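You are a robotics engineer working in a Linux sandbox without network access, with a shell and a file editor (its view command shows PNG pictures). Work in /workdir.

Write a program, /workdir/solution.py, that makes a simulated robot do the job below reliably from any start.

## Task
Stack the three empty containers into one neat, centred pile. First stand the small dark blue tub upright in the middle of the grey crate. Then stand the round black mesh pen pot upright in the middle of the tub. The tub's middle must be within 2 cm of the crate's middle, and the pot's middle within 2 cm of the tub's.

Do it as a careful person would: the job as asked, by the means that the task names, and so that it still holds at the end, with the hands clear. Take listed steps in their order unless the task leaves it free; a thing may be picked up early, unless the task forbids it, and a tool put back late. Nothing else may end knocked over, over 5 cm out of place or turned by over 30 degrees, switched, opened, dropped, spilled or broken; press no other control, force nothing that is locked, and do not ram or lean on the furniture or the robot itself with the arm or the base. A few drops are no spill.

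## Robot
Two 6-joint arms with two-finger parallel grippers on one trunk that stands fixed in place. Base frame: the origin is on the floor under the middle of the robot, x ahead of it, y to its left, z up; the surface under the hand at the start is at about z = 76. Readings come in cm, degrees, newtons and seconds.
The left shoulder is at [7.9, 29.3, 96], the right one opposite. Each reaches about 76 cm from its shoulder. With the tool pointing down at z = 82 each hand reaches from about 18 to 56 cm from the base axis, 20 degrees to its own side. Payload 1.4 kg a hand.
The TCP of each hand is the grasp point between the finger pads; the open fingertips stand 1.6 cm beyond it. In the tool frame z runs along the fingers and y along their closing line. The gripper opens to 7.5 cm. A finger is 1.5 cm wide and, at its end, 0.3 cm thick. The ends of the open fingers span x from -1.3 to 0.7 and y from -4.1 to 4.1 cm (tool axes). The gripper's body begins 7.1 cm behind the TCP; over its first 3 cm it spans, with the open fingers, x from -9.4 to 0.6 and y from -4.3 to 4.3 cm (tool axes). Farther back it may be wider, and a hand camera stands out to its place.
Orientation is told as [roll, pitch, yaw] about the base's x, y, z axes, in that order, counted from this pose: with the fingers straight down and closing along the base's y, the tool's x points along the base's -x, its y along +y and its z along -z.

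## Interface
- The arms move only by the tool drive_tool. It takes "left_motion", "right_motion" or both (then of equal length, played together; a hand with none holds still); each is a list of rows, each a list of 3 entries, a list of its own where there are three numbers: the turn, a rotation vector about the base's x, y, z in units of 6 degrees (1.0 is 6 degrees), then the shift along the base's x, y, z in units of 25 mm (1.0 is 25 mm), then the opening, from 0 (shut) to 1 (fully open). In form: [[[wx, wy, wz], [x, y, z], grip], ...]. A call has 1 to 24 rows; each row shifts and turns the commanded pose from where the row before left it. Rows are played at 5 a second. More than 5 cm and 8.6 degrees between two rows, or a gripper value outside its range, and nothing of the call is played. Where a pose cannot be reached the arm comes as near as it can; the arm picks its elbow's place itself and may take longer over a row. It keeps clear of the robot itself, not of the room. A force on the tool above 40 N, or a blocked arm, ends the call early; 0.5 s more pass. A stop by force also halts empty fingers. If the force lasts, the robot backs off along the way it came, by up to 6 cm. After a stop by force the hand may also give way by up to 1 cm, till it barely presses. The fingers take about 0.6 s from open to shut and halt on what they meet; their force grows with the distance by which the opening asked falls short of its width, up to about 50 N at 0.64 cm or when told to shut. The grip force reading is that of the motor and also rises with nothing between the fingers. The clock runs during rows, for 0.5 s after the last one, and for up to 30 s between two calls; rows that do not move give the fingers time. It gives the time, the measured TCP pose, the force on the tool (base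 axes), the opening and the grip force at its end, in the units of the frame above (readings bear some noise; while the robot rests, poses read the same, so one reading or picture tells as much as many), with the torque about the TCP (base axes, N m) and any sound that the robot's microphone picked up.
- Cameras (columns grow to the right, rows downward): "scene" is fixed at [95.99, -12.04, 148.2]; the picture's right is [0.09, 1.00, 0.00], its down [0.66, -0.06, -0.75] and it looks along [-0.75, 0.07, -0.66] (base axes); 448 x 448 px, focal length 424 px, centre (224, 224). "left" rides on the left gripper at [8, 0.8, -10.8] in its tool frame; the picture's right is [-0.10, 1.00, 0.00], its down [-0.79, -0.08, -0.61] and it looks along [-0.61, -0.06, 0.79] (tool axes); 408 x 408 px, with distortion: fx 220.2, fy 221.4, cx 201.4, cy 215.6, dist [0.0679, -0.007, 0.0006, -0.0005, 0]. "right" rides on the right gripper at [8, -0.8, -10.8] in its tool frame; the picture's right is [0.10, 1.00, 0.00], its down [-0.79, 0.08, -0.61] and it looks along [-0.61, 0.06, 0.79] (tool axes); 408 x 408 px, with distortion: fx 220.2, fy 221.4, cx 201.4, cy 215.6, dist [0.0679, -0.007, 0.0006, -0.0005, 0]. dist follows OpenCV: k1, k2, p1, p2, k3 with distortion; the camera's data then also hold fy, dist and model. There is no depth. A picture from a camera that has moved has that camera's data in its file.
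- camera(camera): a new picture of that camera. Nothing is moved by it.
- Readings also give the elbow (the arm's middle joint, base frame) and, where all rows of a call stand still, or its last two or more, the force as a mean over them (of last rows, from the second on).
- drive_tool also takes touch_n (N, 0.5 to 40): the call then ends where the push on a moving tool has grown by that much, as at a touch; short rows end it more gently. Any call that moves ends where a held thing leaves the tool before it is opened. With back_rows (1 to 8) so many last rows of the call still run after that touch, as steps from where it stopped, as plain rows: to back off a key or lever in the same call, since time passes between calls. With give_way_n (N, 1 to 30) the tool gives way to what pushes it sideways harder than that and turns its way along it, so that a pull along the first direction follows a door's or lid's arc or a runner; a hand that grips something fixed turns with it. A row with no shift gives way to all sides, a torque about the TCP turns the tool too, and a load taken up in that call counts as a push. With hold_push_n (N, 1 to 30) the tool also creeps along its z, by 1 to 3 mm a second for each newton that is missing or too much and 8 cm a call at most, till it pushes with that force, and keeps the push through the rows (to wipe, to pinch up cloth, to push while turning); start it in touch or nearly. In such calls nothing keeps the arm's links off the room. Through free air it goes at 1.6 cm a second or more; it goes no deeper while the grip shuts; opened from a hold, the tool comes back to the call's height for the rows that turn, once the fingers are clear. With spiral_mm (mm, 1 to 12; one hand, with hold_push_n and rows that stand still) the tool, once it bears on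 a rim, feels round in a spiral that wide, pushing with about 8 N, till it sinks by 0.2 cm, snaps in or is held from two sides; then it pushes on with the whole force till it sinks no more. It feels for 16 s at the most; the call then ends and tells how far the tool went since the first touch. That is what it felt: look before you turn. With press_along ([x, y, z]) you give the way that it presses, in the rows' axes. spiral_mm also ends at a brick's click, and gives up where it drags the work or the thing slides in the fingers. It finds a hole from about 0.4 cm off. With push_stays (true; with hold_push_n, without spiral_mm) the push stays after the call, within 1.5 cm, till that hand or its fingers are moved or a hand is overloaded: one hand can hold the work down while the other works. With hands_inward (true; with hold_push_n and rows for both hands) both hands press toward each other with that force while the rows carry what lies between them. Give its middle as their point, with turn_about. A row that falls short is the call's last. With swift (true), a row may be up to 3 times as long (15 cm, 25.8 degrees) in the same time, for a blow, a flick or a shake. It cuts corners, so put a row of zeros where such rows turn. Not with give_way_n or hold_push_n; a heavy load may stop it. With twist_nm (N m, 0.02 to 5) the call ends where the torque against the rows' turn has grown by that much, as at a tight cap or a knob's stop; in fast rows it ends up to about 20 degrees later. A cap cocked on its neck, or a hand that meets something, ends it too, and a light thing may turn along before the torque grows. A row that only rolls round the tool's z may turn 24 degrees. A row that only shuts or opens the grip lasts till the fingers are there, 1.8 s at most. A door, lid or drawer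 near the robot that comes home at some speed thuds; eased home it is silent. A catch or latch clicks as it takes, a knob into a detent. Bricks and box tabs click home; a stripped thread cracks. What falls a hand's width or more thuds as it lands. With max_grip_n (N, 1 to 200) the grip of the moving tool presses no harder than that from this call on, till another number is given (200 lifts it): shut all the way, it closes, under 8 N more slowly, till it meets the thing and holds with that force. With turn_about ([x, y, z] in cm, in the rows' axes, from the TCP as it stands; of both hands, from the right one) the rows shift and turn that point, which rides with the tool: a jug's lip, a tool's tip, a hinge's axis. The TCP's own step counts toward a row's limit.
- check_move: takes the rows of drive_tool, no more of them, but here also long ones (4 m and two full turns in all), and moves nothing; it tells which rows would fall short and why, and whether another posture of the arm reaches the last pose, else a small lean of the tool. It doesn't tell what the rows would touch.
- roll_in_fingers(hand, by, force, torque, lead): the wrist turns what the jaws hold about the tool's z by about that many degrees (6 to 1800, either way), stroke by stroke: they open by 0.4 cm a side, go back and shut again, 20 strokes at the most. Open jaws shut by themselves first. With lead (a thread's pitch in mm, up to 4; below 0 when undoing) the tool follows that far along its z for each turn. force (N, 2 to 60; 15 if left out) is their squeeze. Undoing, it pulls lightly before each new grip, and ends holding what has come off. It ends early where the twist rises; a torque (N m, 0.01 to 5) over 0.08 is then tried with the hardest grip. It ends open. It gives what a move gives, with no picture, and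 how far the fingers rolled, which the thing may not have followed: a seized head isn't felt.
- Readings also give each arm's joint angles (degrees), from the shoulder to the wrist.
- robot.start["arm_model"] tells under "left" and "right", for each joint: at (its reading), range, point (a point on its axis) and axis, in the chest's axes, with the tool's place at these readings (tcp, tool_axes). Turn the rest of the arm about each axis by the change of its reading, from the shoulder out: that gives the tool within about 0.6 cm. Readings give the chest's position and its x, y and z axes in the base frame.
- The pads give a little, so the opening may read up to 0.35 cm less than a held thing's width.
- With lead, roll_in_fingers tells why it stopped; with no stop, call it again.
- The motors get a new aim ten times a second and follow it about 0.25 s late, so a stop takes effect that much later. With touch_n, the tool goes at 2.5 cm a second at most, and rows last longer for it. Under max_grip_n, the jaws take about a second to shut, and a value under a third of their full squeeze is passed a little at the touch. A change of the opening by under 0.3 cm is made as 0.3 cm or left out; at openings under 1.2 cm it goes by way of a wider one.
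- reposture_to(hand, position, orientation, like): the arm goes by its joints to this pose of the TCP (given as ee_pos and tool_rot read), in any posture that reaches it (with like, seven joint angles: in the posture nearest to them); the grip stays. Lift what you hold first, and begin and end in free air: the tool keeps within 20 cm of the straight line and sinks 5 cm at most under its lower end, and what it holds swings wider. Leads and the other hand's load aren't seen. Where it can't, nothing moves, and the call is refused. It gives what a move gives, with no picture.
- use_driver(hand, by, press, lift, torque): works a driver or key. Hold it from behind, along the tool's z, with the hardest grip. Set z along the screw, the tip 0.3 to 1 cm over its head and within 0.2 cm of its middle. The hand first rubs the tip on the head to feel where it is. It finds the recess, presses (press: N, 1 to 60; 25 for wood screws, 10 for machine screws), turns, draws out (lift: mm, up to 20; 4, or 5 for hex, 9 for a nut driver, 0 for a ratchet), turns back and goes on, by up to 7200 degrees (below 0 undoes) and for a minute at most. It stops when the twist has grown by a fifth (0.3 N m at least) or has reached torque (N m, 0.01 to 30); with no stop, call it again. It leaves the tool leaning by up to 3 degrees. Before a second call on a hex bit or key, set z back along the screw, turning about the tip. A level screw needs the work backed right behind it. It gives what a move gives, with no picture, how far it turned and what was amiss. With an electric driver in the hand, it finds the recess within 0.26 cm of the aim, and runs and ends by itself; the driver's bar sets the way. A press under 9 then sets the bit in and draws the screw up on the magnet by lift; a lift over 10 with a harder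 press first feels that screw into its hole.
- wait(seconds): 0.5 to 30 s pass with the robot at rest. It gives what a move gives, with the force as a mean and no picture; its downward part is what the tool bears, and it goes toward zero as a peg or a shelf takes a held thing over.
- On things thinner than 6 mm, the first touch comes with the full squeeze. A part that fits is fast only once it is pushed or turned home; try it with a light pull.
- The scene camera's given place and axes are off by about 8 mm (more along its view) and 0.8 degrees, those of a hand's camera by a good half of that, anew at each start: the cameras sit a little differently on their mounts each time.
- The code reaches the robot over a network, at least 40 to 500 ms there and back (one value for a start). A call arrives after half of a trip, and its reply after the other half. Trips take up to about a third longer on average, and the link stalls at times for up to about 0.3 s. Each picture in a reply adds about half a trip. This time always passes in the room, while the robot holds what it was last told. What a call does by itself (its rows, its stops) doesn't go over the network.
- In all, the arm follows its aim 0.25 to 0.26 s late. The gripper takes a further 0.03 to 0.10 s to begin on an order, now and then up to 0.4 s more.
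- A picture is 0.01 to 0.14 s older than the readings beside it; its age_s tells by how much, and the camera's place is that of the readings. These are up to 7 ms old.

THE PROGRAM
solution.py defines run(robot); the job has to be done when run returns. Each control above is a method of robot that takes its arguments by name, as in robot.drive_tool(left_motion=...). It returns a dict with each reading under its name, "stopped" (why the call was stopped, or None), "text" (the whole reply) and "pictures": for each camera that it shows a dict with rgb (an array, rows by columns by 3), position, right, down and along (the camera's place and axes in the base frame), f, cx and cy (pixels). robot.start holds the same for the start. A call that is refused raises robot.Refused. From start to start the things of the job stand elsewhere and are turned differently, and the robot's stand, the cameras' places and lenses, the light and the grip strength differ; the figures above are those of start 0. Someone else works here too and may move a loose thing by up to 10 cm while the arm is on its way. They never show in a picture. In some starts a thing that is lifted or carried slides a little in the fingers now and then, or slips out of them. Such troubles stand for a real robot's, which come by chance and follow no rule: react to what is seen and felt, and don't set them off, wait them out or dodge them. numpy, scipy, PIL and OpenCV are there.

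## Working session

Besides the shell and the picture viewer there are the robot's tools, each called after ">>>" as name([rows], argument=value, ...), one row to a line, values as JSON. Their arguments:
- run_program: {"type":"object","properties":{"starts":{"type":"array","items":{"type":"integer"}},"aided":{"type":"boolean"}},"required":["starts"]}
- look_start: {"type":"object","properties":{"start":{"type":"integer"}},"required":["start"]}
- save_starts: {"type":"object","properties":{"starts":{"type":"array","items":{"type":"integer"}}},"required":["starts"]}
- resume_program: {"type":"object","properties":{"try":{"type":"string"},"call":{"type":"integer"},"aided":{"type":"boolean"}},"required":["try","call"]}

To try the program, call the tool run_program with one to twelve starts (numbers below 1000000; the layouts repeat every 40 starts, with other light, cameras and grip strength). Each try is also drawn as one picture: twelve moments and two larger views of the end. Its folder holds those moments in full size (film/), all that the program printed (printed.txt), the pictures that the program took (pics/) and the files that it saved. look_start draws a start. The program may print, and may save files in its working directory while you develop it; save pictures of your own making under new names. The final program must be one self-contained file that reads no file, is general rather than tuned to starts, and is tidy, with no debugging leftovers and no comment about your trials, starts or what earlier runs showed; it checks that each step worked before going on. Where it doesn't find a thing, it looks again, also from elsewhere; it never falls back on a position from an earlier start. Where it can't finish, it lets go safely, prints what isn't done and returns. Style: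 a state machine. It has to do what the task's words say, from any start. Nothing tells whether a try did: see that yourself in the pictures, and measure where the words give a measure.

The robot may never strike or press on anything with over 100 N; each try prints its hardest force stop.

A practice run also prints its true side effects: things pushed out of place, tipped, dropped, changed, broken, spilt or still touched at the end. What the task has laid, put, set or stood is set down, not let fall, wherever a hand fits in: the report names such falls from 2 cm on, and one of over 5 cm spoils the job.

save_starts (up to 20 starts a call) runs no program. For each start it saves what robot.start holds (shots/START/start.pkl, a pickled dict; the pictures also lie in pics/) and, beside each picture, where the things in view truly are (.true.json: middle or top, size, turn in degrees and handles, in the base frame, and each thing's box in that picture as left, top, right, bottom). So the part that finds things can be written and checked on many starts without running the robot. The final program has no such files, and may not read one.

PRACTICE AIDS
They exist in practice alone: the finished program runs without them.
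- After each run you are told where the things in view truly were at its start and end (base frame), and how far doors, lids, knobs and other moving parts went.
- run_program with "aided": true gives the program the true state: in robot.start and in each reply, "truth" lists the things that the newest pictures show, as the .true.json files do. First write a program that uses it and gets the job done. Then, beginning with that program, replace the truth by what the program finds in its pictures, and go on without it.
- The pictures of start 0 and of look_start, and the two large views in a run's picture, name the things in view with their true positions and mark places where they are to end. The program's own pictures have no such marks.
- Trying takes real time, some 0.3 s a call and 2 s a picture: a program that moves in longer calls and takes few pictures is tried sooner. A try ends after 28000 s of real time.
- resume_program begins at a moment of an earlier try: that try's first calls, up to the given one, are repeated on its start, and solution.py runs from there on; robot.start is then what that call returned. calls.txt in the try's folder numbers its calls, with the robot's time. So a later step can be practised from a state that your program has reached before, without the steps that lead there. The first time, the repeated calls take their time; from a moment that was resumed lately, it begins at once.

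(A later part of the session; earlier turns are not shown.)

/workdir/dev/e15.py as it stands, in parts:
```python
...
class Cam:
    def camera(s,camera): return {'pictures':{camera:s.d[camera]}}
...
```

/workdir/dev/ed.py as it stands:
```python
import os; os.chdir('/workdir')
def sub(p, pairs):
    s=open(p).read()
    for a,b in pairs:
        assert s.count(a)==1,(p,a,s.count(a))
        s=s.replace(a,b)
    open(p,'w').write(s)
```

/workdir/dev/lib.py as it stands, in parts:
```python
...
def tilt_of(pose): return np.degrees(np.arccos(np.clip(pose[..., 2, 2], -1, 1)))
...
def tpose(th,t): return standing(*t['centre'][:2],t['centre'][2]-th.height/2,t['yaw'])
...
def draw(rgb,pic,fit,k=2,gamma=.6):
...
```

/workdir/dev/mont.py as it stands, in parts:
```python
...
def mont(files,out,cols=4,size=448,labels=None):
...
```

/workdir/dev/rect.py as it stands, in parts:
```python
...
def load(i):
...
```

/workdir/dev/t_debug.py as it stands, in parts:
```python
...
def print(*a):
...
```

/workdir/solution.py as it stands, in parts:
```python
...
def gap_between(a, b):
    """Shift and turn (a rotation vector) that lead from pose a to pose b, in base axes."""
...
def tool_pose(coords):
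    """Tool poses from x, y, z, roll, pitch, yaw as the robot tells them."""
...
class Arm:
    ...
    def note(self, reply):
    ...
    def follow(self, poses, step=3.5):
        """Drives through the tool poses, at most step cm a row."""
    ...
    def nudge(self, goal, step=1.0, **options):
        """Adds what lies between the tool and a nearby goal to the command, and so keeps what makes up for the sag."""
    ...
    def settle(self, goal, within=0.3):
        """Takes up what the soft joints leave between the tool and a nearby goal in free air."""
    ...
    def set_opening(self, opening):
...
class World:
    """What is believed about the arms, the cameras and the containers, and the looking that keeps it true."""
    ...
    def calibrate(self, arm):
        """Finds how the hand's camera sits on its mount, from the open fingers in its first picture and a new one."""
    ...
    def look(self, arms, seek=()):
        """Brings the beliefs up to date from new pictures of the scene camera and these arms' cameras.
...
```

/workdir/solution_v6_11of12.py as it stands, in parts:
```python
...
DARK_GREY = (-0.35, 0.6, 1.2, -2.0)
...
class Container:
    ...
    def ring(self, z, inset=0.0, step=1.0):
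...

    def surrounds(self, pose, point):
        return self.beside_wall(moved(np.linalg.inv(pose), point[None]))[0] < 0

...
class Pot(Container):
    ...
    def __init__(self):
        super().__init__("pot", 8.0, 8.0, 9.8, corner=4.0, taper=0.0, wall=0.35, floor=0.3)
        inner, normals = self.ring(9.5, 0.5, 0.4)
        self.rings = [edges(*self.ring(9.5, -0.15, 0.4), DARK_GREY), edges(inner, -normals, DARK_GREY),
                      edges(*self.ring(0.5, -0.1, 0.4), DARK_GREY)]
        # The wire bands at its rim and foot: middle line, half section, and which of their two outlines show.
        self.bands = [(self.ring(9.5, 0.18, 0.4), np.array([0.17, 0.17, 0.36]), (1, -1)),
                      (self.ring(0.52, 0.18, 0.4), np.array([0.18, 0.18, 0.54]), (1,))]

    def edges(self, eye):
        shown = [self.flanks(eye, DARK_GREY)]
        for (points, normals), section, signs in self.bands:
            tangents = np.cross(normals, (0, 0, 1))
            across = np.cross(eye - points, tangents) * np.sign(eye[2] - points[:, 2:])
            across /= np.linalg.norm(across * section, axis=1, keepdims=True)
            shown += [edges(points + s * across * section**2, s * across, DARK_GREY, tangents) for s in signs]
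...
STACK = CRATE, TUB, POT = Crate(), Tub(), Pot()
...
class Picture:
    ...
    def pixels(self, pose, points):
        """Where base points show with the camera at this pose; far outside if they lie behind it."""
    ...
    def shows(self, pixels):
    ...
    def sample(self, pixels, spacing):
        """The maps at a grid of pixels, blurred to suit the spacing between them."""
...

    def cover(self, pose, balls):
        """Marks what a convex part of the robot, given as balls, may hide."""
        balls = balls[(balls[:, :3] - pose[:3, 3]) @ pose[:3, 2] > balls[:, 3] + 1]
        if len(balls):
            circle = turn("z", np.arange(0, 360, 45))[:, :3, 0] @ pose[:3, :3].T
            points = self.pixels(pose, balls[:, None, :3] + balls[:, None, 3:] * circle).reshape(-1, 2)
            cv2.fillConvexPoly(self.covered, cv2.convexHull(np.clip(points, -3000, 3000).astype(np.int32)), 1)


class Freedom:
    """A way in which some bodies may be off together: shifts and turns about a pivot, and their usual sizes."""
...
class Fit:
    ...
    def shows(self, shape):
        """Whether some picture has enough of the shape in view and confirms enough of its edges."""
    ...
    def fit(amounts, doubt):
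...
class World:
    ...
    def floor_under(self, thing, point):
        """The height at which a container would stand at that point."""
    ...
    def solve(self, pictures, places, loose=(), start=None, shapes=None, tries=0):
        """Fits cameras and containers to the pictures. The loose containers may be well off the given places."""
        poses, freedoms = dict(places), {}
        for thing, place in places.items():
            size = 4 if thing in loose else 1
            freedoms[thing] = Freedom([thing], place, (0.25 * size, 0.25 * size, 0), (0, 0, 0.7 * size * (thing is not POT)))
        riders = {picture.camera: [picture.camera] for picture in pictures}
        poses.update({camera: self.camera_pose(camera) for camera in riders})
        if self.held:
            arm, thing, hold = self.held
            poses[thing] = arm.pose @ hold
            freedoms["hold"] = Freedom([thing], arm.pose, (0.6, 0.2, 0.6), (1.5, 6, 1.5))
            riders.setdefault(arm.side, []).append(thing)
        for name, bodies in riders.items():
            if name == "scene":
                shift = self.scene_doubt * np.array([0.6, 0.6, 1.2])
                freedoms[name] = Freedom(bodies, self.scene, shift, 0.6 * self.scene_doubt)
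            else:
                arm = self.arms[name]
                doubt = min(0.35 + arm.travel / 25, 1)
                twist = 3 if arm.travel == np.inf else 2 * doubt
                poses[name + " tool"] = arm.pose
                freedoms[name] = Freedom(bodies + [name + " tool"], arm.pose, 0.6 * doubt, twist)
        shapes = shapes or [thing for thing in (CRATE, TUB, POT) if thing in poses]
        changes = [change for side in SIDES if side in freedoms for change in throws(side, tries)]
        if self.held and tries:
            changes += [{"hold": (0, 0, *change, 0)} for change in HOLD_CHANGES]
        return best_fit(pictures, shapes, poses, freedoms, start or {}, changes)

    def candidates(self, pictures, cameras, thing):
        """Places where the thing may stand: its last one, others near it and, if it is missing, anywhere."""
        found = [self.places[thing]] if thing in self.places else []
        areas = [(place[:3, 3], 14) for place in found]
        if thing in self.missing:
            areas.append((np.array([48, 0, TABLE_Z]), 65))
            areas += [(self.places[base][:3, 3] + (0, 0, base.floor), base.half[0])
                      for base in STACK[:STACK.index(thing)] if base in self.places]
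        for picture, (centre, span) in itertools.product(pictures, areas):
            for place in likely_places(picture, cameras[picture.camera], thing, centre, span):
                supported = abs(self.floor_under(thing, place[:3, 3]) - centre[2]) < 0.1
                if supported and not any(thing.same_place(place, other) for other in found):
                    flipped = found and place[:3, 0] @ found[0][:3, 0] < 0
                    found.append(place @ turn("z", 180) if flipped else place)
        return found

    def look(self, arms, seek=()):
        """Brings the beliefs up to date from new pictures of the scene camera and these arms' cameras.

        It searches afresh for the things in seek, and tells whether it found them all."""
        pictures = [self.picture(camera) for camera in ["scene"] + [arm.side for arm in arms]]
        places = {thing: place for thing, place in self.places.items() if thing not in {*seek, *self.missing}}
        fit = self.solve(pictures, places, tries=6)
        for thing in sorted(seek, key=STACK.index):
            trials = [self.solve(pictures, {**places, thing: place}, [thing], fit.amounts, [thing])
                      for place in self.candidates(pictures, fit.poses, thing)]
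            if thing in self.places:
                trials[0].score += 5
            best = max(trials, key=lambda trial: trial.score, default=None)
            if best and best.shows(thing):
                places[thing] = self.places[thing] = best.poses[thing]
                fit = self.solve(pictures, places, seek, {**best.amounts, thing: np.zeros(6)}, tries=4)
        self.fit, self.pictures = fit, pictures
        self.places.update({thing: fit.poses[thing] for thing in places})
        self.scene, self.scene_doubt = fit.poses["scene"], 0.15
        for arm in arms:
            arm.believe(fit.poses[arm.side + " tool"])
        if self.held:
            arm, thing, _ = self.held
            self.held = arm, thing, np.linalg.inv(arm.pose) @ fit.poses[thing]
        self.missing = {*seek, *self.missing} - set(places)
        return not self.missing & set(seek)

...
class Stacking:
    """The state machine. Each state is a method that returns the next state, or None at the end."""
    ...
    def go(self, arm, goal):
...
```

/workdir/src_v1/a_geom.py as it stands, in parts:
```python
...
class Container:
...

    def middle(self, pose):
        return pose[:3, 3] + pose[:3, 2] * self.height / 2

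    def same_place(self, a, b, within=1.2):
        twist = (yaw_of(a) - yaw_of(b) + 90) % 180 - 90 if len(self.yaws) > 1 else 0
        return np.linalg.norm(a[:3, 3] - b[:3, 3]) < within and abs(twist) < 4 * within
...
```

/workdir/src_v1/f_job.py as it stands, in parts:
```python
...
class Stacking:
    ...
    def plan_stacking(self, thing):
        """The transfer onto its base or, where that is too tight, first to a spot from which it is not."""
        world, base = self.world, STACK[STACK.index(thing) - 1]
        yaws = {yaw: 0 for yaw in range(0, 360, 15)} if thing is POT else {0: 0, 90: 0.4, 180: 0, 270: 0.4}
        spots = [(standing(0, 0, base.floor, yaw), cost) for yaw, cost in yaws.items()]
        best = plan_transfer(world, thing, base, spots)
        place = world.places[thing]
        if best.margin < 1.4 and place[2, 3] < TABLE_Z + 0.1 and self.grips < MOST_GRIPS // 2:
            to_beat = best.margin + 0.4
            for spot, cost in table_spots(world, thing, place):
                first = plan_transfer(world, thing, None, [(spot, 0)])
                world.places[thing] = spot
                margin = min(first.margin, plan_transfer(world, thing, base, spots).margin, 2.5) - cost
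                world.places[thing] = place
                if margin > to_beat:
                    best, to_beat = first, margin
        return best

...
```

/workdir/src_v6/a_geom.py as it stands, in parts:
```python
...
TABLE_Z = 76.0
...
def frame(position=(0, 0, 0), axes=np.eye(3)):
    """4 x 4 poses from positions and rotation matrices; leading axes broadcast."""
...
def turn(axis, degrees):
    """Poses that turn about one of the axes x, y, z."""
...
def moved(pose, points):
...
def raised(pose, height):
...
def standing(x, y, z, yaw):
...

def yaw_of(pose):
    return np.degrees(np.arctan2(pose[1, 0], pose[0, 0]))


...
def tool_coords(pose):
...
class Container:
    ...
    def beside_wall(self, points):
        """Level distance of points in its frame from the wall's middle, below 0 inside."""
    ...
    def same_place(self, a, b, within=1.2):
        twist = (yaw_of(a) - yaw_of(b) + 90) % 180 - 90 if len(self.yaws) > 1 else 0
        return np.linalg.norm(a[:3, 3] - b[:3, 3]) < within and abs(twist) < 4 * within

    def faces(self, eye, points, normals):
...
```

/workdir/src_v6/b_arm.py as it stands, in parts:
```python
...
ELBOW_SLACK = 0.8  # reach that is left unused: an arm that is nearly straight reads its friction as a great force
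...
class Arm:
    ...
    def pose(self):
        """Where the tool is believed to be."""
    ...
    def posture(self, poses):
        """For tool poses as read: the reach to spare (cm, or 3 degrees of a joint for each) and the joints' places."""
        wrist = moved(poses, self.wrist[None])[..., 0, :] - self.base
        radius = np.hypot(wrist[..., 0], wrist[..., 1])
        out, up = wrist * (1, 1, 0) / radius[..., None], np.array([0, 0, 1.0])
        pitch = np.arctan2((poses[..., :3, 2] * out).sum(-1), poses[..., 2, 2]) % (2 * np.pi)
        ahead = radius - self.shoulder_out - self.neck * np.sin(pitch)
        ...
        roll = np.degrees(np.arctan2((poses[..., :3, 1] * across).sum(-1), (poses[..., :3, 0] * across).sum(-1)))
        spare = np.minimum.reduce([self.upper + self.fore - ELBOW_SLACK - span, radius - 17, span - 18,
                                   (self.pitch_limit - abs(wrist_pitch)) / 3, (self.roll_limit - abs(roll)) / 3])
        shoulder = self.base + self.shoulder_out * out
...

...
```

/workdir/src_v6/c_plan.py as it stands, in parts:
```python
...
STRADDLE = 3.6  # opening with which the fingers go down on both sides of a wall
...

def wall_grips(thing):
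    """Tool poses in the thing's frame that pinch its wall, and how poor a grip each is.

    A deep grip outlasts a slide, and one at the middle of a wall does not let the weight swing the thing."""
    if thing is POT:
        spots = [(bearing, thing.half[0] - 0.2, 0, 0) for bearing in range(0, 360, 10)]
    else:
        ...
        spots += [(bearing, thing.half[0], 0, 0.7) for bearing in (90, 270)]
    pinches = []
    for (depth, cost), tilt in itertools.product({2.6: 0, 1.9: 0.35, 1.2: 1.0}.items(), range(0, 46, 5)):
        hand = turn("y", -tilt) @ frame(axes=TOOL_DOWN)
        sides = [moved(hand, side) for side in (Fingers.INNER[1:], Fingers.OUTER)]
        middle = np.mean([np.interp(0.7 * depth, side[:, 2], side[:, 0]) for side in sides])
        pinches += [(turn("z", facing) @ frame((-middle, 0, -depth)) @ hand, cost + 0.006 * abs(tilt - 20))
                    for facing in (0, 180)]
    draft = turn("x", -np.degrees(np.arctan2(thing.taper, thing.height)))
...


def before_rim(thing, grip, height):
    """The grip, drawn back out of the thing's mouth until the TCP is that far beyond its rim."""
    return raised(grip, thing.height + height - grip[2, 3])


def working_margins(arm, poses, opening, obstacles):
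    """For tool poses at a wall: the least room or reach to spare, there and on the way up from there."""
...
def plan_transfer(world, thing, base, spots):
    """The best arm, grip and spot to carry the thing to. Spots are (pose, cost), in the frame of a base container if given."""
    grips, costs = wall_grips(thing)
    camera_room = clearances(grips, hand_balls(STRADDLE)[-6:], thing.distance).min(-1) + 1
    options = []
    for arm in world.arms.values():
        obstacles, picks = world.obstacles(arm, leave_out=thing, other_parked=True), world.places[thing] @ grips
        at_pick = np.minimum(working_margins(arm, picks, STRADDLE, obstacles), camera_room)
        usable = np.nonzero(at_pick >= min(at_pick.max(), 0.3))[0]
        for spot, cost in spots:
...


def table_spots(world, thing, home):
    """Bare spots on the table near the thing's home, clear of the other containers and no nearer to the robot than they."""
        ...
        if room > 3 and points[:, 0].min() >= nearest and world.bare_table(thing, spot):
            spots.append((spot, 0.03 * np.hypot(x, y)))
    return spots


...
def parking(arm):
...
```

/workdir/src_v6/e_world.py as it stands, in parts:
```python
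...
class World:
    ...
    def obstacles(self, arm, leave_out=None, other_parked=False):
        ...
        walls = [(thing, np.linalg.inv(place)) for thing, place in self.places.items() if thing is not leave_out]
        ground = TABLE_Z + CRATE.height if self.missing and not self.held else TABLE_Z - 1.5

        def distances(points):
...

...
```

```bash
cd /workdir && export OMP_NUM_THREADS=1 OPENBLAS_NUM_THREADS=1 && PYTHONPATH=dev python - <<'EOF'
from ed import sub
sub('src/a_geom.py',[("""def yaw_of(pose):""",'''def is_fallen(pose):
    return pose[2, 2] < 0.99


def yaw_of(pose):'''),
("""        return np.linalg.norm(a[:3, 3] - b[:3, 3]) < within and abs(twist) < 4 * within
""","""        apart = np.linalg.norm((a - b)[:3] @ [(0, 0), (0, 0), (0, self.height), (1, 1)], axis=0)
        return apart.max() < within and abs(twist) < 4 * within
""")])
sub('src/b_arm.py',[("""        spare = np.minimum.reduce([self.upper + self.fore - ELBOW_SLACK - span, radius - 17, span - 18,
""","""        aside = np.degrees(np.arcsin(np.clip((poses[..., :3, 2] * np.cross(out, up)).sum(-1), -1, 1)))
        spare = np.minimum.reduce([self.upper + self.fore - ELBOW_SLACK - span, radius - 17, span - 18, (75 - abs(aside)) / 3,
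""")])
sub('src/c_plan.py',[("""def wall_grips(thing):
""","""def wall_grips(thing, fallen):
"""),
("""    A deep grip outlasts a slide, and one at the middle of a wall does not let the weight swing the thing.\"\"\"
""","""    A deep grip outlasts a slide, and one at the middle of a wall does not let the weight swing the thing.
    A fallen pot is also taken by grips that slant far from its axis, as deep as its round wall lets them go.\"\"\"
"""),
("""    pinches = []
    for (depth, cost), tilt in itertools.product({2.6: 0, 1.9: 0.35, 1.2: 1.0}.items(), range(0, 46, 5)):
""","""    if fallen:
        slants = [(min(2.2 + 0.06 * tilt, 2.6, 4 - 0.052 * tilt), tilt, 0.02 * abs(tilt - 20)) for tilt in range(-20, 71, 5)]
    else:
        slants = [(depth, tilt, cost + 0.006 * abs(tilt - 20))
                  for depth, cost in {2.6: 0, 1.9: 0.35, 1.2: 1.0}.items() for tilt in range(0, 46, 5)]
    pinches = []
    for depth, tilt, cost in slants:
"""),
("""@ hand, cost + 0.006 * abs(tilt - 20))
                    for facing in (0, 180)]""","""@ hand, cost) for facing in (0, 180)]"""),
('''def before_rim(thing, grip, height):
    """The grip, drawn back out of the thing's mouth until the TCP is that far beyond its rim."""
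    return raised(grip, thing.height + height - grip[2, 3])
''','''def before_rim(thing, place, grip, height):
    """The tool pose of the grip, drawn back out of the thing's mouth: up to that height over its rim, or along the fingers."""
    if is_fallen(place):
        return place @ grip @ frame((0, 0, -height - 2))
    return place @ raised(grip, thing.height + height - grip[2, 3])
'''),
("""    grips, costs = wall_grips(thing)
""","""    place = world.places[thing]
    grips, costs = wall_grips(thing, is_fallen(place))
"""),
("""other_parked=True), world.places[thing] @ grips
        at_pick = np.minimum(working_margins(arm, picks, STRADDLE, obstacles), camera_room)
""","""other_parked=True), place @ grips
        at_pick = np.minimum(working_margins(arm, picks, STRADDLE, obstacles), camera_room)
        if is_fallen(place):
            at_pick = np.minimum(at_pick, working_margins(arm, before_rim(thing, place, grips, 5), STRADDLE, obstacles))
"""),
("""            spots.append((spot, 0.03 * np.hypot(x, y)))
""","""            spots += [(spot @ turn("z", yaw), 0.03 * np.hypot(x, y)) for yaw in yaws]
"""),
("def table_spots(world, thing, home):","def table_spots(world, thing, home, yaws=(0,)):")])
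sub('src/e_world.py',[("""        ground = TABLE_Z + CRATE.height if self.missing and not self.held else TABLE_Z - 1.5
""","""        ground = TABLE_Z - 1.5 if self.held else TABLE_Z + CRATE.height * bool(self.missing)
""")])
EOF
cat > dev/e18.py <<'EOF'
from lib import *
class Fake:
    def __init__(s,st): s.start=st
st=pickle.load(open('shots/0/start.pkl','rb')); rng=np.random.default_rng(int(sys.argv[1])); mode=sys.argv[2]
def lying(x,y,z,yaw): return standing(x,y,z+4.05,yaw)@turn('y',90)@frame((0,0,-4.9))
ok=0;N=int(sys.argv[3])
for n in range(N):
    x,y=rng.choice([42,42,47,47,47,52,52,57]),rng.choice([-7,-7,-7,-2,-2,3,3,8,-12])
    J=Stacking(Fake(st)); w=J.world; w.missing=set()
    for a in w.arms.values(): a.read=parking(a)
    home=standing(x-9,y-30,76,0); w.places={CRATE:standing(x,y,76,90),TUB:standing(x,y,77.2,90)}; w.bare_table=lambda *a:True
    while True:
        yaw=rng.uniform(-180,180)
        if mode=='table': p=lying(x-9+rng.normal()*9,y-30+rng.normal()*7,76,yaw); pts=moved(p,POT.balls[:,:3]); good=CRATE.beside_wall(moved(np.linalg.inv(w.places[CRATE]),pts)).min()>.5 and pts[:,0].min()>18
        else: p=lying(x+rng.uniform(-2,2),y+rng.uniform(-6,6),77.5,yaw); pts=moved(p,POT.balls[:,:3]); good=TUB.beside_wall(moved(np.linalg.inv(w.places[TUB]),pts)).max()<-.1
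        if good: break
    w.places[POT]=p; t0=time.time(); t=plan_transfer(w,POT,None,table_spots(w,POT,home,range(0,360,30))); c=moved(p,np.array([[0,0,4.9]]))[0]
    ok+=t.margin>=.3
    print(f'{x} {y:3d} pot {c[0]:.0f} {c[1]:.0f} yaw {yaw:4.0f} {t.arm.side[0]} margin {t.margin:.1f} tilt {180-tilt_of(t.grip):.0f} depth {9.8-t.grip[2,3]:.1f} pick',tool_coords(p@t.grip)[2:].round().astype(int),'drop',tool_coords(t.spot@t.grip)[3:].round().astype(int),f'{time.time()-t0:.0f}s',flush=True)
print(ok,'of',N)
EOF
(timeout 500 python dev/e18.py 1 table 24 > /tmp/a.txt 2>&1 & timeout 500 python dev/e18.py 2 tub 12 > /tmp/b.txt 2>&1; wait); cat /tmp/a.txt /tmp/b.txt
```

```text
47  -2 pot 41 -41 yaw  162 l margin -1.2 tilt 60 depth 0.9 pick [  84   90    0 -168] drop [  0 -60 -30] 0s
42  -7 pot 28 -33 yaw  -28 r margin 2.6 tilt 70 depth 0.4 pick [ 80   0  20 -28] drop [  0 -70  30] 0s
52  -2 pot 43 -28 yaw -170 r margin -1.4 tilt 65 depth 0.6 pick [ 84 -81   4 165] drop [  0 -65  70] 0s
52  -7 pot 39 -33 yaw  104 r margin 0.8 tilt 55 depth 1.1 pick [ 78 -24  33  90] drop [  0 -55  70] 0s
57  -7 pot 41 -39 yaw  -35 r margin -6.6 tilt 70 depth 0.4 pick [ 81  21  19 -28] drop [  0 -70 -10] 0s
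42   3 pot 35 -25 yaw  -80 r margin 2.6 tilt 45 depth 1.7 pick [ 83  59  27 -43] drop [  0 -45  80] 0s
47  -7 pot 44 -41 yaw  150 r margin -0.5 tilt 20 depth 1.0 pick [ 76 -74 -37  35] drop [  0  20 -10] 0s
52  -2 pot 44 -41 yaw -158 r margin 0.6 tilt 55 depth 1.1 pick [ 83 -55  22 174] drop [  0 -55  70] 0s
42   3 pot 24 -28 yaw  -86 r margin 3.0 tilt 50 depth 1.4 pick [ 81  25  37 -70] drop [  0 -50  80] 0s
52  -2 pot 38 -28 yaw   91 l margin -0.1 tilt 65 depth 0.6 pick [ 84 -90   0  66] drop [  0 -65 -60] 0s
42   3 pot 41 -35 yaw -111 r margin 2.6 tilt 45 depth 1.7 pick [ 83  68  21 -70] drop [  0 -45  90] 0s
52   8 pot 32 -24 yaw  136 r margin 2.7 tilt 65 depth 0.6 pick [ 81  32  21 149] drop [  0 -65  90] 0s
57  -7 pot 39 -45 yaw   52 r margin 0.8 tilt 70 depth 0.4 pick [80  0 20 52] drop [  0 -70  60] 0s
57  -7 pot 41 -32 yaw  142 r margin -0.0 tilt 65 depth 0.6 pick [ 78  22  23 151] drop [  0 -65  50] 0s
57  -7 pot 45 -47 yaw   62 r margin 1.4 tilt 70 depth 0.4 pick [ 80 -11  20  59] drop [  0 -70  50] 0s
47   8 pot 45 -21 yaw   58 l margin -0.3 tilt 55 depth 1.1 pick [ 79 -12  34  51] drop [  0 -55 -10] 0s
57  -7 pot 48 -34 yaw -121 r margin 2.4 tilt 35 depth 2.2 pick [ 83  78  16 -67] drop [  0 -35  40] 1s
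42   3 pot 35 -28 yaw -116 r margin 3.0 tilt 50 depth 1.4 pick [  82  -37   34 -138] drop [  0 -50  90] 0s
52  -7 pot 30 -35 yaw  -43 r margin 2.7 tilt 70 depth 0.4 pick [ 82  42  15 -30] drop [  0 -70  40] 0s
42  -2 pot 36 -38 yaw  -57 r margin 2.1 tilt 65 depth 0.6 pick [ 82  43  19 -40] drop [  0 -65  70] 0s
52 -12 pot 42 -47 yaw  -92 r margin 3.0 tilt 50 depth 1.4 pick [ 83  57  24 -60] drop [  0 -50  20] 0s
57  -7 pot 56 -37 yaw   95 r margin -0.6 tilt 20 depth 2.6 pick [ 78 -74  37  30] drop [  0 -20  40] 0s
42  -2 pot 37 -39 yaw  -28 r margin -7.4 tilt 70 depth 0.4 pick [ 80  11  20 -25] drop [  0 -70 -50] 0s
42   3 pot 56 -34 yaw  -19 r margin -15.8 tilt 70 depth 0.4 pick [ 78  21  19 -11] drop [  0 -70 -10] 0s
14 of 24
52  -7 pot 52 -8 yaw  -88 r margin -1.3 tilt 15 depth 2.6 pick [  83  -34   72 -121] drop [   0  -15 -100] 0s
47  -2 pot 47 -5 yaw -111 l margin -0.2 tilt 60 depth 0.9 pick [ 84  54  19 -87] drop [  0 -60 -10] 0s
47  -7 pot 47 -9 yaw  -92 r margin -0.7 tilt 20 depth 1.0 pick [ 85 -87  -9 157] drop [   0   20 -130] 0s
57  -7 pot 56 -9 yaw   86 r margin -0.9 tilt 70 depth 0.4 pick [ 84 -52  13  70] drop [  0 -70  40] 0s
47  -7 pot 46 -5 yaw   92 l margin -0.7 tilt 70 depth 0.4 pick [ 79 -42  15  79] drop [  0 -70 -40] 0s
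47  -7 pot 47 -4 yaw  -68 r margin 0.3 tilt 65 depth 0.6 pick [ 82  22  23 -59] drop [  0 -65  50] 0s
52  -2 pot 52 0 yaw   85 r margin -1.5 tilt 70 depth 0.4 pick [ 78 -81   3  66] drop [  0 -70 -20] 0s
47  -7 pot 47 -6 yaw -108 r margin -0.1 tilt 65 depth 0.6 pick [ 84  43  19 -91] drop [  0 -65  40] 0s
47   8 pot 47 6 yaw    7 l margin -5.1 tilt 70 depth 0.4 pick [ 79 -52  13  -9] drop [  0 -70 -50] 0s
47   8 pot 47 10 yaw  -93 r margin -0.2 tilt 65 depth 0.6 pick [ 84  43  19 -76] drop [  0 -65 -20] 0s
47  -7 pot 46 -11 yaw   95 r margin -0.5 tilt 45 depth 1.7 pick [ 78 -76  14  52] drop [  0 -45  20] 0s
52 -12 pot 53 -9 yaw   91 r margin -0.8 tilt 60 depth 0.9 pick [ 84 -54  19  67] drop [  0 -60  40] 0s
1 of 12
```

>>> save_starts(starts=[1042])

```text
shots/1042: start.pkl, pics/000_scene.true.json, pics/000_right.true.json, pics/000_left.true.json
```

```bash
cd /workdir && cat > dev/t_body.py <<'EOF'


# ---- development experiment: pinch the lying pot's body from above
import pickle
MODE = 'turn'
def run(robot):
    class R:
        Refused = robot.Refused; start = pickle.load(open('/workdir/shots/1042/start.pkl', 'rb'))
        def __getattr__(s, n): return getattr(robot, n)
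    w = World(R()); r = robot.wait(seconds=0.5)
    for a in w.arms.values(): a.note(r); a.command = a.read; w.calibrate(a)
    arm = w.arms['right']; w.look(w.arms.values(), [CRATE, TUB])
    def tell(tag):
        o = robot.camera(camera='right'); robot.camera(camera='scene'); r = robot.wait(seconds=0.5)
        t = [x for x in o['truth'] if x['name'] == 'pen pot']
        print(tag, tool_coords(arm.pose).round(1).tolist(), r['right_width'], r['right_gripper_force'], r['right_contact_force'], t and {k: t[0].get(k) for k in ('centre', 'tilt', 'yaw')})
    tell('start')
    c = np.array([58.3, -36.7, 80.0]); yaw = -20
    def at(p, yaw, lean, back=0): return tool_pose([*p, 0, -lean, yaw]) @ frame((0, 0, -back))
    lean = 20
    grip = at(c + (0, 0, 2.6), yaw, lean)
    arm.follow([raised(grip, 12), raised(grip, 5)]); w.look([arm]); arm.settle(raised(grip, 4)); tell('above')
    try: arm.nudge(raised(grip, -1.5), step=0.5, touch_n=10)
    except Trouble as t: print(t)
    tell('down')
    arm.set_opening(0); tell('shut')
    arm.nudge(raised(arm.pose, 3)); tell('lifted')
    arm.follow([at((44, -36, 87), yaw, 10), at((42, -36, 87), -90, 0)], step=2); tell('turned')
    arm.follow([tool_pose([42, -36, 92, 0, -45, -90])], step=2); tell('tilted')
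EOF
cat src/*.py dev/t_body.py > solution.py; ls shots/1042; tail -3 runs/025_start1042/calls.txt
```

```text
pics
start.pkl
158 372.9 s camera
159 382.9 s drive_tool
160 383.2 s camera
```

>>> resume_program(try="025_start1042", call=160, aided=true)

```text
start 1042: the program ran to its end; ended at 446 s after 36 calls; force stops 0; side effects: pens tipped; crate is still touched; pens was dropped, not set down; pen pot was let fall 10 cm into its place; picture: runs/027_start1042/film.png
truly, at the start (base frame, cm): small plastic tub middle [49.0, 29.0, 80.5], turned 0.0 degrees; crate top [52.0, -2.0, 77.2], turned -90.0 degrees; pen pot middle [43.0, -32.0, 80.9], turned -90.0 degrees; small plastic tub top [49.0, 29.0, 76.3], turned 0.0 degrees; hand-out crate middle [52.0, -2.0, 84.5], turned -90.0 degrees; wet wipe pack middle [38.4, 78.8, 78.5], turned -40.0 degrees; travel wipe sachet middle [40.3, 83.8, 81.5], turned -78.0 degrees; packing card middle [55.0, -41.0, 76.0], turned -86.0 degrees
truly, at the end (base frame, cm): small plastic tub middle [52.4, -2.3, 81.7], turned -89.0 degrees; pen pot middle [58.1, -37.4, 80.0], turned -110.0 degrees; packing card middle [55.0, -41.1, 76.0], turned -86.0 degrees; rubber stamp middle [49.0, -60.0, 79.9], turned -80.0 degrees; filled-in packing slip middle [72.5, -42.0, 76.2], its own corners [[69.5, -35.3, 76.0], [67.9, -47.8, 76.0], [75.5, -48.8, 76.0], [77.0, -36.2, 76.0]], 100% lying open; ink pad middle [67.0, -59.0, 76.8], turned -95.0 degrees; hand-out crate middle [52.0, -2.0, 84.5], turned -90.0 degrees
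truly, parts that move: kitchen scale tare button slides from 0 (shut) to 2 (open) mm: -0 at the start, -0 to -0 on the way, -0 at the end
start [27.2, -32.2, 107.2, 0.6, -18.1, 0.6] 7.51 0.0 [1.1, 0.1, 1.4] {'centre': [58.3, -36.7, 80.0], 'tilt': 90, 'yaw': -110.0}
above [58.3, -36.7, 86.6, 0.0, -19.9, -19.7] 7.51 0.0 [6.7, -0.5, 0.3] {'centre': [58.3, -36.7, 80.0], 'tilt': 90, 'yaw': -110.0}
the right arm stopped in row 3 (right hand): the force on the tool changed by as much as was asked; the commanded pose now lies on the row's line, as far along as the tool got
down [58.3, -36.7, 86.2, 0.0, -20.2, -19.7] 7.51 0.1 [6.3, -1.3, 0.5] {'centre': [58.3, -36.7, 80.0], 'tilt': 90, 'yaw': -110.0}
shut [58.5, -36.8, 86.3, -0.2, -21.2, -20.0] 0.0 40.7 [7.1, -1.1, 0.8] {'centre': [58.1, -37.4, 80.0], 'tilt': 90, 'yaw': -110.0}
lifted [58.3, -36.8, 88.7, -0.4, -20.4, -20.1] 0.0 40.5 [-2.8, 0.5, -2.5] {'centre': [58.1, -37.4, 80.0], 'tilt': 90, 'yaw': -110.0}
turned [42.3, -35.9, 87.0, -0.5, -0.9, -89.9] 0.0 40.8 [4.9, -0.8, -0.2] {'centre': [58.1, -37.4, 80.0], 'tilt': 90, 'yaw': -110.0}
tilted [42.0, -36.0, 92.8, 0.8, -45.0, -91.1] 0.0 40.7 [-4.2, -2.2, 1.3] {'centre': [58.1, -37.4, 80.0], 'tilt': 90, 'yaw': -110.0}
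```

```bash
cd /workdir && PYTHONPATH=dev python - <<'EOF'
from ed import sub
sub('dev/t_body.py',[("step=0.5, touch_n=10)","step=0.5, touch_n=22)"),("raised(grip, -1.5)","raised(grip, -0.8)"),
("tool_pose([42, -36, 92, 0, -45, -90])","tool_pose([42, -40, 100, 0, -45, -20])")])
EOF
cat src/*.py dev/t_body.py > solution.py
```

```text
(no output)
```

>>> resume_program(try="025_start1042", call=160, aided=true)

```text
start 1042: the program ran to its end; ended at 446 s after 38 calls; force stops 0; side effects: pens tipped; pens was dropped, not set down; pen pot was let fall 10 cm into its place; picture: runs/028_start1042/film.png
truly, at the start (base frame, cm): small plastic tub middle [49.0, 29.0, 80.5], turned 0.0 degrees; crate top [52.0, -2.0, 77.2], turned -90.0 degrees; pen pot middle [43.0, -32.0, 80.9], turned -90.0 degrees; small plastic tub top [49.0, 29.0, 76.3], turned 0.0 degrees; hand-out crate middle [52.0, -2.0, 84.5], turned -90.0 degrees; wet wipe pack middle [38.4, 78.8, 78.5], turned -40.0 degrees; travel wipe sachet middle [40.3, 83.8, 81.5], turned -78.0 degrees; packing card middle [55.0, -41.0, 76.0], turned -86.0 degrees
truly, at the end (base frame, cm): small plastic tub middle [52.4, -2.3, 81.7], turned -89.0 degrees; pen pot middle [59.8, -34.0, 80.0], turned -115.0 degrees; packing card middle [55.2, -40.9, 76.0], turned -87.0 degrees; rubber stamp middle [49.0, -60.0, 79.9], turned -80.0 degrees; ink pad middle [67.0, -59.0, 76.8], turned -95.0 degrees; filled-in packing slip middle [72.5, -42.0, 76.2], its own corners [[69.5, -35.3, 76.0], [67.9, -47.8, 76.0], [75.5, -48.8, 76.0], [77.0, -36.2, 76.0]], 100% lying open; hand-out crate middle [52.0, -2.0, 84.5], turned -90.0 degrees
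truly, parts that move: kitchen scale tare button slides from 0 (shut) to 2 (open) mm: -0 at the start, -0 to -0 on the way, -0 at the end
start [27.2, -32.2, 107.2, 0.6, -18.1, 0.6] 7.51 0.0 [1.7, -0.5, 0.8] {'centre': [58.3, -36.7, 80.0], 'tilt': 90, 'yaw': -110.0}
above [58.2, -36.6, 86.3, -0.1, -19.6, -20.0] 7.51 0.1 [-2.1, 0.4, -2.6] {'centre': [58.3, -36.7, 80.0], 'tilt': 90, 'yaw': -110.0}
down [58.8, -37.0, 83.7, -0.3, -22.0, -20.3] 7.51 0.2 [0.5, 0.6, 2.3] {'centre': [58.5, -36.5, 79.9], 'tilt': 91, 'yaw': -110.0}
shut [60.4, -37.2, 85.8, 0.6, -26.4, -20.7] 0.0 39.9 [2.1, 0.4, 6.5] {'centre': [60.6, -35.3, 79.9], 'tilt': 91, 'yaw': -113.0}
lifted [58.5, -37.0, 85.9, -0.7, -21.5, -20.2] 0.0 39.1 [-8.1, 0.9, -1.2] {'centre': [60.5, -32.7, 80.0], 'tilt': 90, 'yaw': -115.0}
turned [42.1, -36.0, 86.7, -0.3, 0.1, -89.6] 0.0 39.7 [4.3, -0.1, -0.3] {'centre': [59.8, -34.0, 80.0], 'tilt': 90, 'yaw': -115.0}
tilted [42.0, -40.0, 99.9, -0.3, -44.3, -20.1] 0.0 39.6 [2.6, 0.4, 1.9] {'centre': [59.8, -34.0, 80.0], 'tilt': 90, 'yaw': -115.0}
```

```bash
cd /workdir && python - <<'EOF'
s=open('dev/t_body.py').read()
s=s[:s.index("    try: arm.nudge")]+'''    arm.nudge(raised(grip, 1.2), step=0.5); tell('down')
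    def press(poses):
        rows = []; last = poses[0]
        for p in poses[1:]:
            sh, ro = gap_between(last, p); n = int(max(1, np.linalg.norm(sh) / 0.8, np.linalg.norm(ro) / 4)); last = p
            rows += [[(ro / n / 6).tolist(), (sh / n / 2.5).tolist(), 1.0]] * n
        for i in range(0, len(rows), 24):
            o = robot.drive_tool(right_motion=rows[i:i + 24], hold_push_n=4, press_along=[0, 0, -1]); arm.note(o); print(o['text'][:160].replace('\\n', ' | '))
    press([grip] * 8); tell('pressed')
    g2 = at((45, -36, 82.6), yaw, 5); press([grip, g2]); tell('dragged')
    press([g2, at((45, -36, 82.6), -90, 0)]); tell('turned')
    arm.command = arm.read; arm.nudge(raised(arm.pose, 8)); tell('up')
'''
open('dev/t_body.py','w').write(s)
EOF
cat src/*.py dev/t_body.py > solution.py
```

```text
(no output)
```

>>> resume_program(try="025_start1042", call=160, aided=true)

```text
start 1042: the program ran to its end; ended at 447 s after 36 calls; force stops 0; side effects: pens tipped; pens was dropped, not set down; pen pot was let fall 9 cm into its place; picture: runs/029_start1042/film.png
truly, at the start (base frame, cm): small plastic tub middle [49.0, 29.0, 80.5], turned 0.0 degrees; crate top [52.0, -2.0, 77.2], turned -90.0 degrees; pen pot middle [43.0, -32.0, 80.9], turned -90.0 degrees; small plastic tub top [49.0, 29.0, 76.3], turned 0.0 degrees; hand-out crate middle [52.0, -2.0, 84.5], turned -90.0 degrees; wet wipe pack middle [38.4, 78.8, 78.5], turned -40.0 degrees; travel wipe sachet middle [40.3, 83.8, 81.5], turned -78.0 degrees; packing card middle [55.0, -41.0, 76.0], turned -86.0 degrees
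truly, at the end (base frame, cm): small plastic tub middle [52.4, -2.3, 81.7], turned -89.0 degrees; pen pot middle [45.7, -34.2, 79.9], turned -179.0 degrees; packing card middle [55.0, -41.1, 76.0], turned -86.0 degrees; rubber stamp middle [49.0, -60.0, 79.9], turned -80.0 degrees; filled-in packing slip middle [72.5, -42.0, 76.2], its own corners [[69.5, -35.3, 76.0], [67.9, -47.8, 76.0], [75.5, -48.8, 76.0], [77.0, -36.2, 76.0]], 100% lying open; ink pad middle [67.0, -59.0, 76.8], turned -95.0 degrees; hand-out crate middle [52.0, -2.0, 84.5], turned -90.0 degrees
truly, parts that move: kitchen scale tare button slides from 0 (shut) to 2 (open) mm: -0 at the start, -0 to -0 on the way, -0 at the end
start [27.2, -32.2, 107.2, 0.6, -18.1, 0.6] 7.51 0.0 [1.7, -0.5, 0.7] {'centre': [58.3, -36.7, 80.0], 'tilt': 90, 'yaw': -110.0}
above [58.3, -36.7, 86.5, -0.1, -19.8, -19.8] 7.51 0.0 [2.5, -1.4, -0.5] {'centre': [58.3, -36.7, 80.0], 'tilt': 90, 'yaw': -110.0}
down [58.4, -36.8, 84.3, -0.3, -21.0, -19.9] 7.51 0.0 [2.9, -0.7, -1.1] {'centre': [58.3, -36.6, 79.9], 'tilt': 91, 'yaw': -111.0}
t: 427.9 | left_ee_pos: [27.79, 32.08, 106.58] | left_tool_rot: [0.8, -16.1, -2.5] | left_contact_force: [0.5, -0.2, 0.0] | left_mean force: [-0.19, 0.17, -0.32] | left_t
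pressed [58.6, -36.9, 83.3, -0.5, -21.9, -20.0] 7.51 0.1 [1.4, 0.0, 1.7] {'centre': [58.4, -36.2, 79.9], 'tilt': 91, 'yaw': -110.0}
t: 434.0 | left_ee_pos: [27.79, 32.08, 106.59] | left_tool_rot: [0.8, -16.1, -2.5] | left_contact_force: [0.1, -0.1, -0.4] | left_torque: [-0.06, -0.04, -0.05] | left_wid
dragged [49.4, -36.6, 83.0, 1.6, -15.8, -20.7] 7.51 0.4 [4.2, 0.1, 8.2] {'centre': [49.3, -35.6, 80.0], 'tilt': 90, 'yaw': -110.0}
t: 440.5 | left_ee_pos: [27.79, 32.08, 106.59] | left_tool_rot: [0.8, -16.1, -2.5] | left_contact_force: [0.4, -0.7, 0.1] | left_torque: [-0.03, -0.04, -0.05] | left_widt
turned [47.2, -36.1, 82.9, 4.5, -1.6, -89.1] 7.51 0.3 [2.4, 0.3, 6.8] {'centre': [47.6, -34.6, 79.9], 'tilt': 90, 'yaw': -178.0}
up [45.1, -35.7, 88.2, -0.9, -0.3, -90.0] 7.51 0.1 [0.3, -0.1, -1.2] {'centre': [45.7, -34.2, 79.9], 'tilt': 91, 'yaw': -179.0}
```

```bash
cd /workdir && export OMP_NUM_THREADS=1 OPENBLAS_NUM_THREADS=1 && cp solution_v6_11of12.py solution.py && diff -rq src src_v6; PYTHONPATH=dev python - <<'EOF'
from ed import sub
sub('src/a_geom.py',[("""    return pose[2, 2] < 0.99
""","""    return pose[2, 2] < np.cos(np.radians(12))
"""),
("""    def surrounds(self, pose, point):
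""","""    def middle(self, pose):
        return pose[..., :3, 3] + pose[..., :3, 2] * self.height / 2

    def surrounds(self, pose, point):
"""),
("""(0.52, 0.18, 0.4), np.array([0.18, 0.18, 0.54]), (1,))]

""",'''(0.52, 0.18, 0.4), np.array([0.18, 0.18, 0.54]), (1,))]

    def toppled(self, bearing, tilt=90):
        """Its pose with its middle over the origin and its lowest point at 0, tilted that far toward that bearing."""
        level = self.half[0] * np.sin(np.radians(tilt)) + self.height / 2 * np.cos(np.radians(tilt))
        return standing(0, 0, level, bearing) @ turn("y", tilt) @ frame((0, 0, -self.height / 2))

''')])
s=open('src/d_see.py').read()
s+='''

def fallen_places(pictures, cameras, spots):
    """The poses of the pot, lying or leaning at one of the spots, in which its two bands suit the pictures best."""
    tilts = [POT.toppled(bearing, tilt) for tilt, stop, step in ((90, 180, 15), (68, 360, 15), (46, 360, 20), (24, 360, 30))
             for bearing in range(0, stop, step)]
    points, normals = (np.vstack(part) for part in zip(*(POT.ring(z, 0.1, 1.2) for z in (0.5, 9.5))))
    scores = np.zeros((len(tilts), len(spots)))
    for picture in pictures:
        camera = cameras[picture.camera]
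        grain = picture.grain(0.35 * picture.focal[0] / np.linalg.norm(spots.mean(0) - camera[:3, 3]))
        seen = picture.shows(picture.pixels(camera, spots + (0, 0, POT.half[0])))
        for score, pose in zip(scores, tilts):
            at, on = (picture.pixels(camera, spots[seen, None] + moved(pose, points + step * np.cross(normals, (0, 0, 1))))
                      for step in (0, 0.01))
            column, row = np.moveaxis(np.clip(at + 0.5, 0, picture.size - 1).astype(int), -1, 0)
            score[seen] += (grain[row, column] * np.exp(-2j * np.angle((on - at) @ (1, 1j)))).real.mean(-1)
    places = []
    for _ in range(8):
        tilt, spot = np.unravel_index(scores.argmax(), scores.shape)
        places.append(frame(spots[spot]) @ tilts[tilt])
        alike = abs(np.array(tilts)[:, :3, 2] @ tilts[tilt][:3, 2]) > 0.8
        scores[np.ix_(alike, np.linalg.norm(spots - spots[spot], axis=1) < 3)] = -np.inf
    return places


def foot_first(pictures, cameras, place):
    """The pose of a lying pot or the same end for end: whichever has its floor where the pictures show a dark grey disc."""
    disc = np.vstack([POT.ring(0.5, inset)[0] for inset in (1, 2, 3)])

    def greyness(pose):
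        views = [(picture, picture.pixels(cameras[picture.camera], moved(pose, disc))) for picture in pictures]
        return sum(np.mean(picture.sample(pixels[None], np.ones(1))[0] @ np.take(DARK_GREY, (0, 2, 3))) for picture, pixels in views)

    return max(place, place @ frame((0, 0, POT.height)) @ turn("x", 180), key=greyness) if abs(place[2, 2]) < 0.2 else place
'''
open('src/d_see.py','w').write(s)
sub('src/d_see.py',[('''    def cover(self, pose, balls):
''','''    def grain(self, blur):
        """How clearly edges run near each pixel, as complex numbers whose angle is twice that of their direction."""
        maps = self.maps[:self.size[1]]
        down, right = np.gradient(maps, axis=(0, 1))
        grain = ((down - 1j * right) ** 2).sum(-1) / maps[..., 0] ** 2
        grain *= (1 - self.covered) / (abs(grain) + 0.06**2)
        return cv2.GaussianBlur(np.dstack([grain.real, grain.imag]), (0, 0), blur) @ (1, 1j)

    def cover(self, pose, balls):
''')])
sub('src/e_world.py',[("""            freedoms[thing] = Freedom([thing], place, (0.25 * size, 0.25 * size, 0), (0, 0, 0.7 * size * (thing is not POT)))
""","""            shift, rotation = (0.25, 0.25, 0), (0, 0, 0.7 * (thing is not POT))
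            if is_fallen(place):
                place, shift, rotation = frame(thing.middle(place), place[:3, :3]), (0.15, 0.25, 0.25), (2, 2, 0)
            freedoms[thing] = Freedom([thing], place, size * np.array(shift), size * np.array(rotation))
"""),
('''        """Places where the thing may stand: its last one, others near it and, if it is missing, anywhere."""
''','''        """Places where the thing may be: its last one, others near it and, if it is missing, anywhere, the pot also fallen."""
'''),
("""if flipped else place)
        return found
""","""if flipped else place)
        if thing is POT and thing in self.places and (thing in self.missing or is_fallen(found[0])):
            ticks = np.arange(-1, 1, 0.025) * (32 if thing in self.missing else 16)
            spots = [POT.middle(found[0]) + (x, y, 0) for x, y in itertools.product(ticks, ticks)]
            found += fallen_places(pictures, cameras, np.array([(*spot[:2], self.floor_under(POT, spot)) for spot in spots]))
        return found
"""),
("""            trials = [self.solve(pictures, {**places, thing: place}, [thing], fit.amounts, [thing])
                      for place in self.candidates(pictures, fit.poses, thing)]
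            if thing in self.places:
                trials[0].score += 5
            best = max(trials, key=lambda trial: trial.score, default=None)
            if best and best.shows(thing):
                places[thing] = self.places[thing] = best.poses[thing]
""","""            starts = self.candidates(pictures, fit.poses, thing)
            trials = [self.solve(pictures, {**places, thing: place}, [thing], fit.amounts, [thing]) for place in starts]
            if thing in self.places:
                trials[0].score += 5
            trials = [trial for trial, place in zip(trials, starts) if is_fallen(trial.poses[thing]) == is_fallen(place)]
            best = max(trials, key=lambda trial: trial.score, default=None)
            if best and best.shows(thing):
                places[thing] = self.places[thing] = foot_first(pictures, best.poses, best.poses[thing])
""")])
EOF
cat > dev/e19.py <<'EOF'
from lib import *
class Cam:
    class Refused(Exception): pass
    def __init__(s,st): s.start=st; s.d={}
    def camera(s,camera): return s.d[camera]
ims=[];lab=[]
for RUN in sys.argv[2:]:
    log=pickle.load(open(f'runs/{RUN}/log.pkl','rb')); R=Cam(log[0][2]); w=World(R); truth={}; n=0; i=0; surveyed=False; last=None
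    while i+1<len(log):
        i+=1; name,k,o=log[i]
        if name=='drive_tool': w.arms['left' if 'left_motion' in k else 'right'].note(o); continue
        if name!='camera': continue
        R.d[k['camera']]=o
        if k['camera']!='scene':
            w.calibrate(w.arms[k['camera']]) if not surveyed else None; continue
        arms=[]
        while i+1<len(log) and log[i+1][0]=='camera' and log[i+1][1]['camera']!='scene':
            i+=1; R.d[log[i][1]['camera']]=log[i][2]; arms.append(w.arms[log[i][1]['camera']])
        for c in ['scene']+[a.side for a in arms]: truth.update({t['name']:t for t in R.d[c].get('truth',[]) if 'centre' in t})
        if not surveyed: w.look(arms,STACK); surveyed=True; off=w.places[CRATE][:3,3]-tpose(CRATE,truth['hand-out crate'])[:3,3]; continue
        t=truth.get('pen pot')
        if k['tag'] in('recover','search') and t and t['tilt']>10 and n<4 and arms:
            n+=1; w.places[TUB]=frame(off)@tpose(TUB,truth['small plastic tub'])
            w.places[POT]=standing(*(np.array(t['centre'][:2])+np.random.default_rng(n).normal(size=2)*7),76,0); w.missing={POT}
            t0=time.time(); ok=w.look(arms,STACK); p=w.places[POT]
            print(RUN,k['tag'],ok,'err',POT.middle(p)-off-t['centre'],f"tilt {tilt_of(p):.0f}/{t['tilt']} bearing {np.degrees(np.arctan2(p[1,2],p[0,2])):.0f}/yaw {t['yaw']}",' '.join(f'{c.camera[0]}{v.mean():.2f}/{len(v)}' for (c,s),v in w.fit.support.items() if s is POT),f'{time.time()-t0:.0f}s',flush=True)
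            if n==1:
                for pic in w.pictures[:2]: ims.append(draw(R.d[pic.camera]['pictures'][pic.camera]['rgb'],pic,w.fit)); lab.append(RUN)
mont(ims,sys.argv[1],len(ims)//2 if len(ims)>6 else len(ims),380,lab)
EOF
(timeout 550 python dev/e19.py /tmp/f1.png 017_start203 017_start210 017_start201 017_start205 > /tmp/a.txt 2>&1 & timeout 550 python dev/e19.py /tmp/f2.png 019_start224 019_start226 > /tmp/b.txt 2>&1; wait); cat /tmp/a.txt /tmp/b.txt
```

```text
Files src/a_geom.py and src_v6/a_geom.py differ
Files src/b_arm.py and src_v6/b_arm.py differ
Files src/c_plan.py and src_v6/c_plan.py differ
Files src/e_world.py and src_v6/e_world.py differ
017_start203 recover True err [0.05 0.08 0.11] tilt 90/90 bearing -2/yaw -92.0 s0.73/150 r0.65/154 19s
017_start210 recover True err [ 14.24 -22.06   0.39] tilt 41/90 bearing 2/yaw -6.0 s0.21/160 r0.55/179 15s
017_start201 recover True err [24.07 -9.80 -8.65] tilt 66/24 bearing -179/yaw -105.0 s0.60/198 r0.12/144 14s
017_start205 recover True err [17.86  9.04 -7.95] tilt 63/16 bearing 179/yaw -83.0 s0.68/91 r0.26/80 15s
Traceback (most recent call last):
  File "/workdir/dev/e19.py", line 20, in <module>
    if not surveyed: w.look(arms,STACK); surveyed=True; off=w.places[CRATE][:3,3]-tpose(CRATE,truth['hand-out crate'])[:3,3]; continue
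                                                                                              ~~~~~^^^^^^^^^^^^^^^^^^
KeyError: 'hand-out crate'
```

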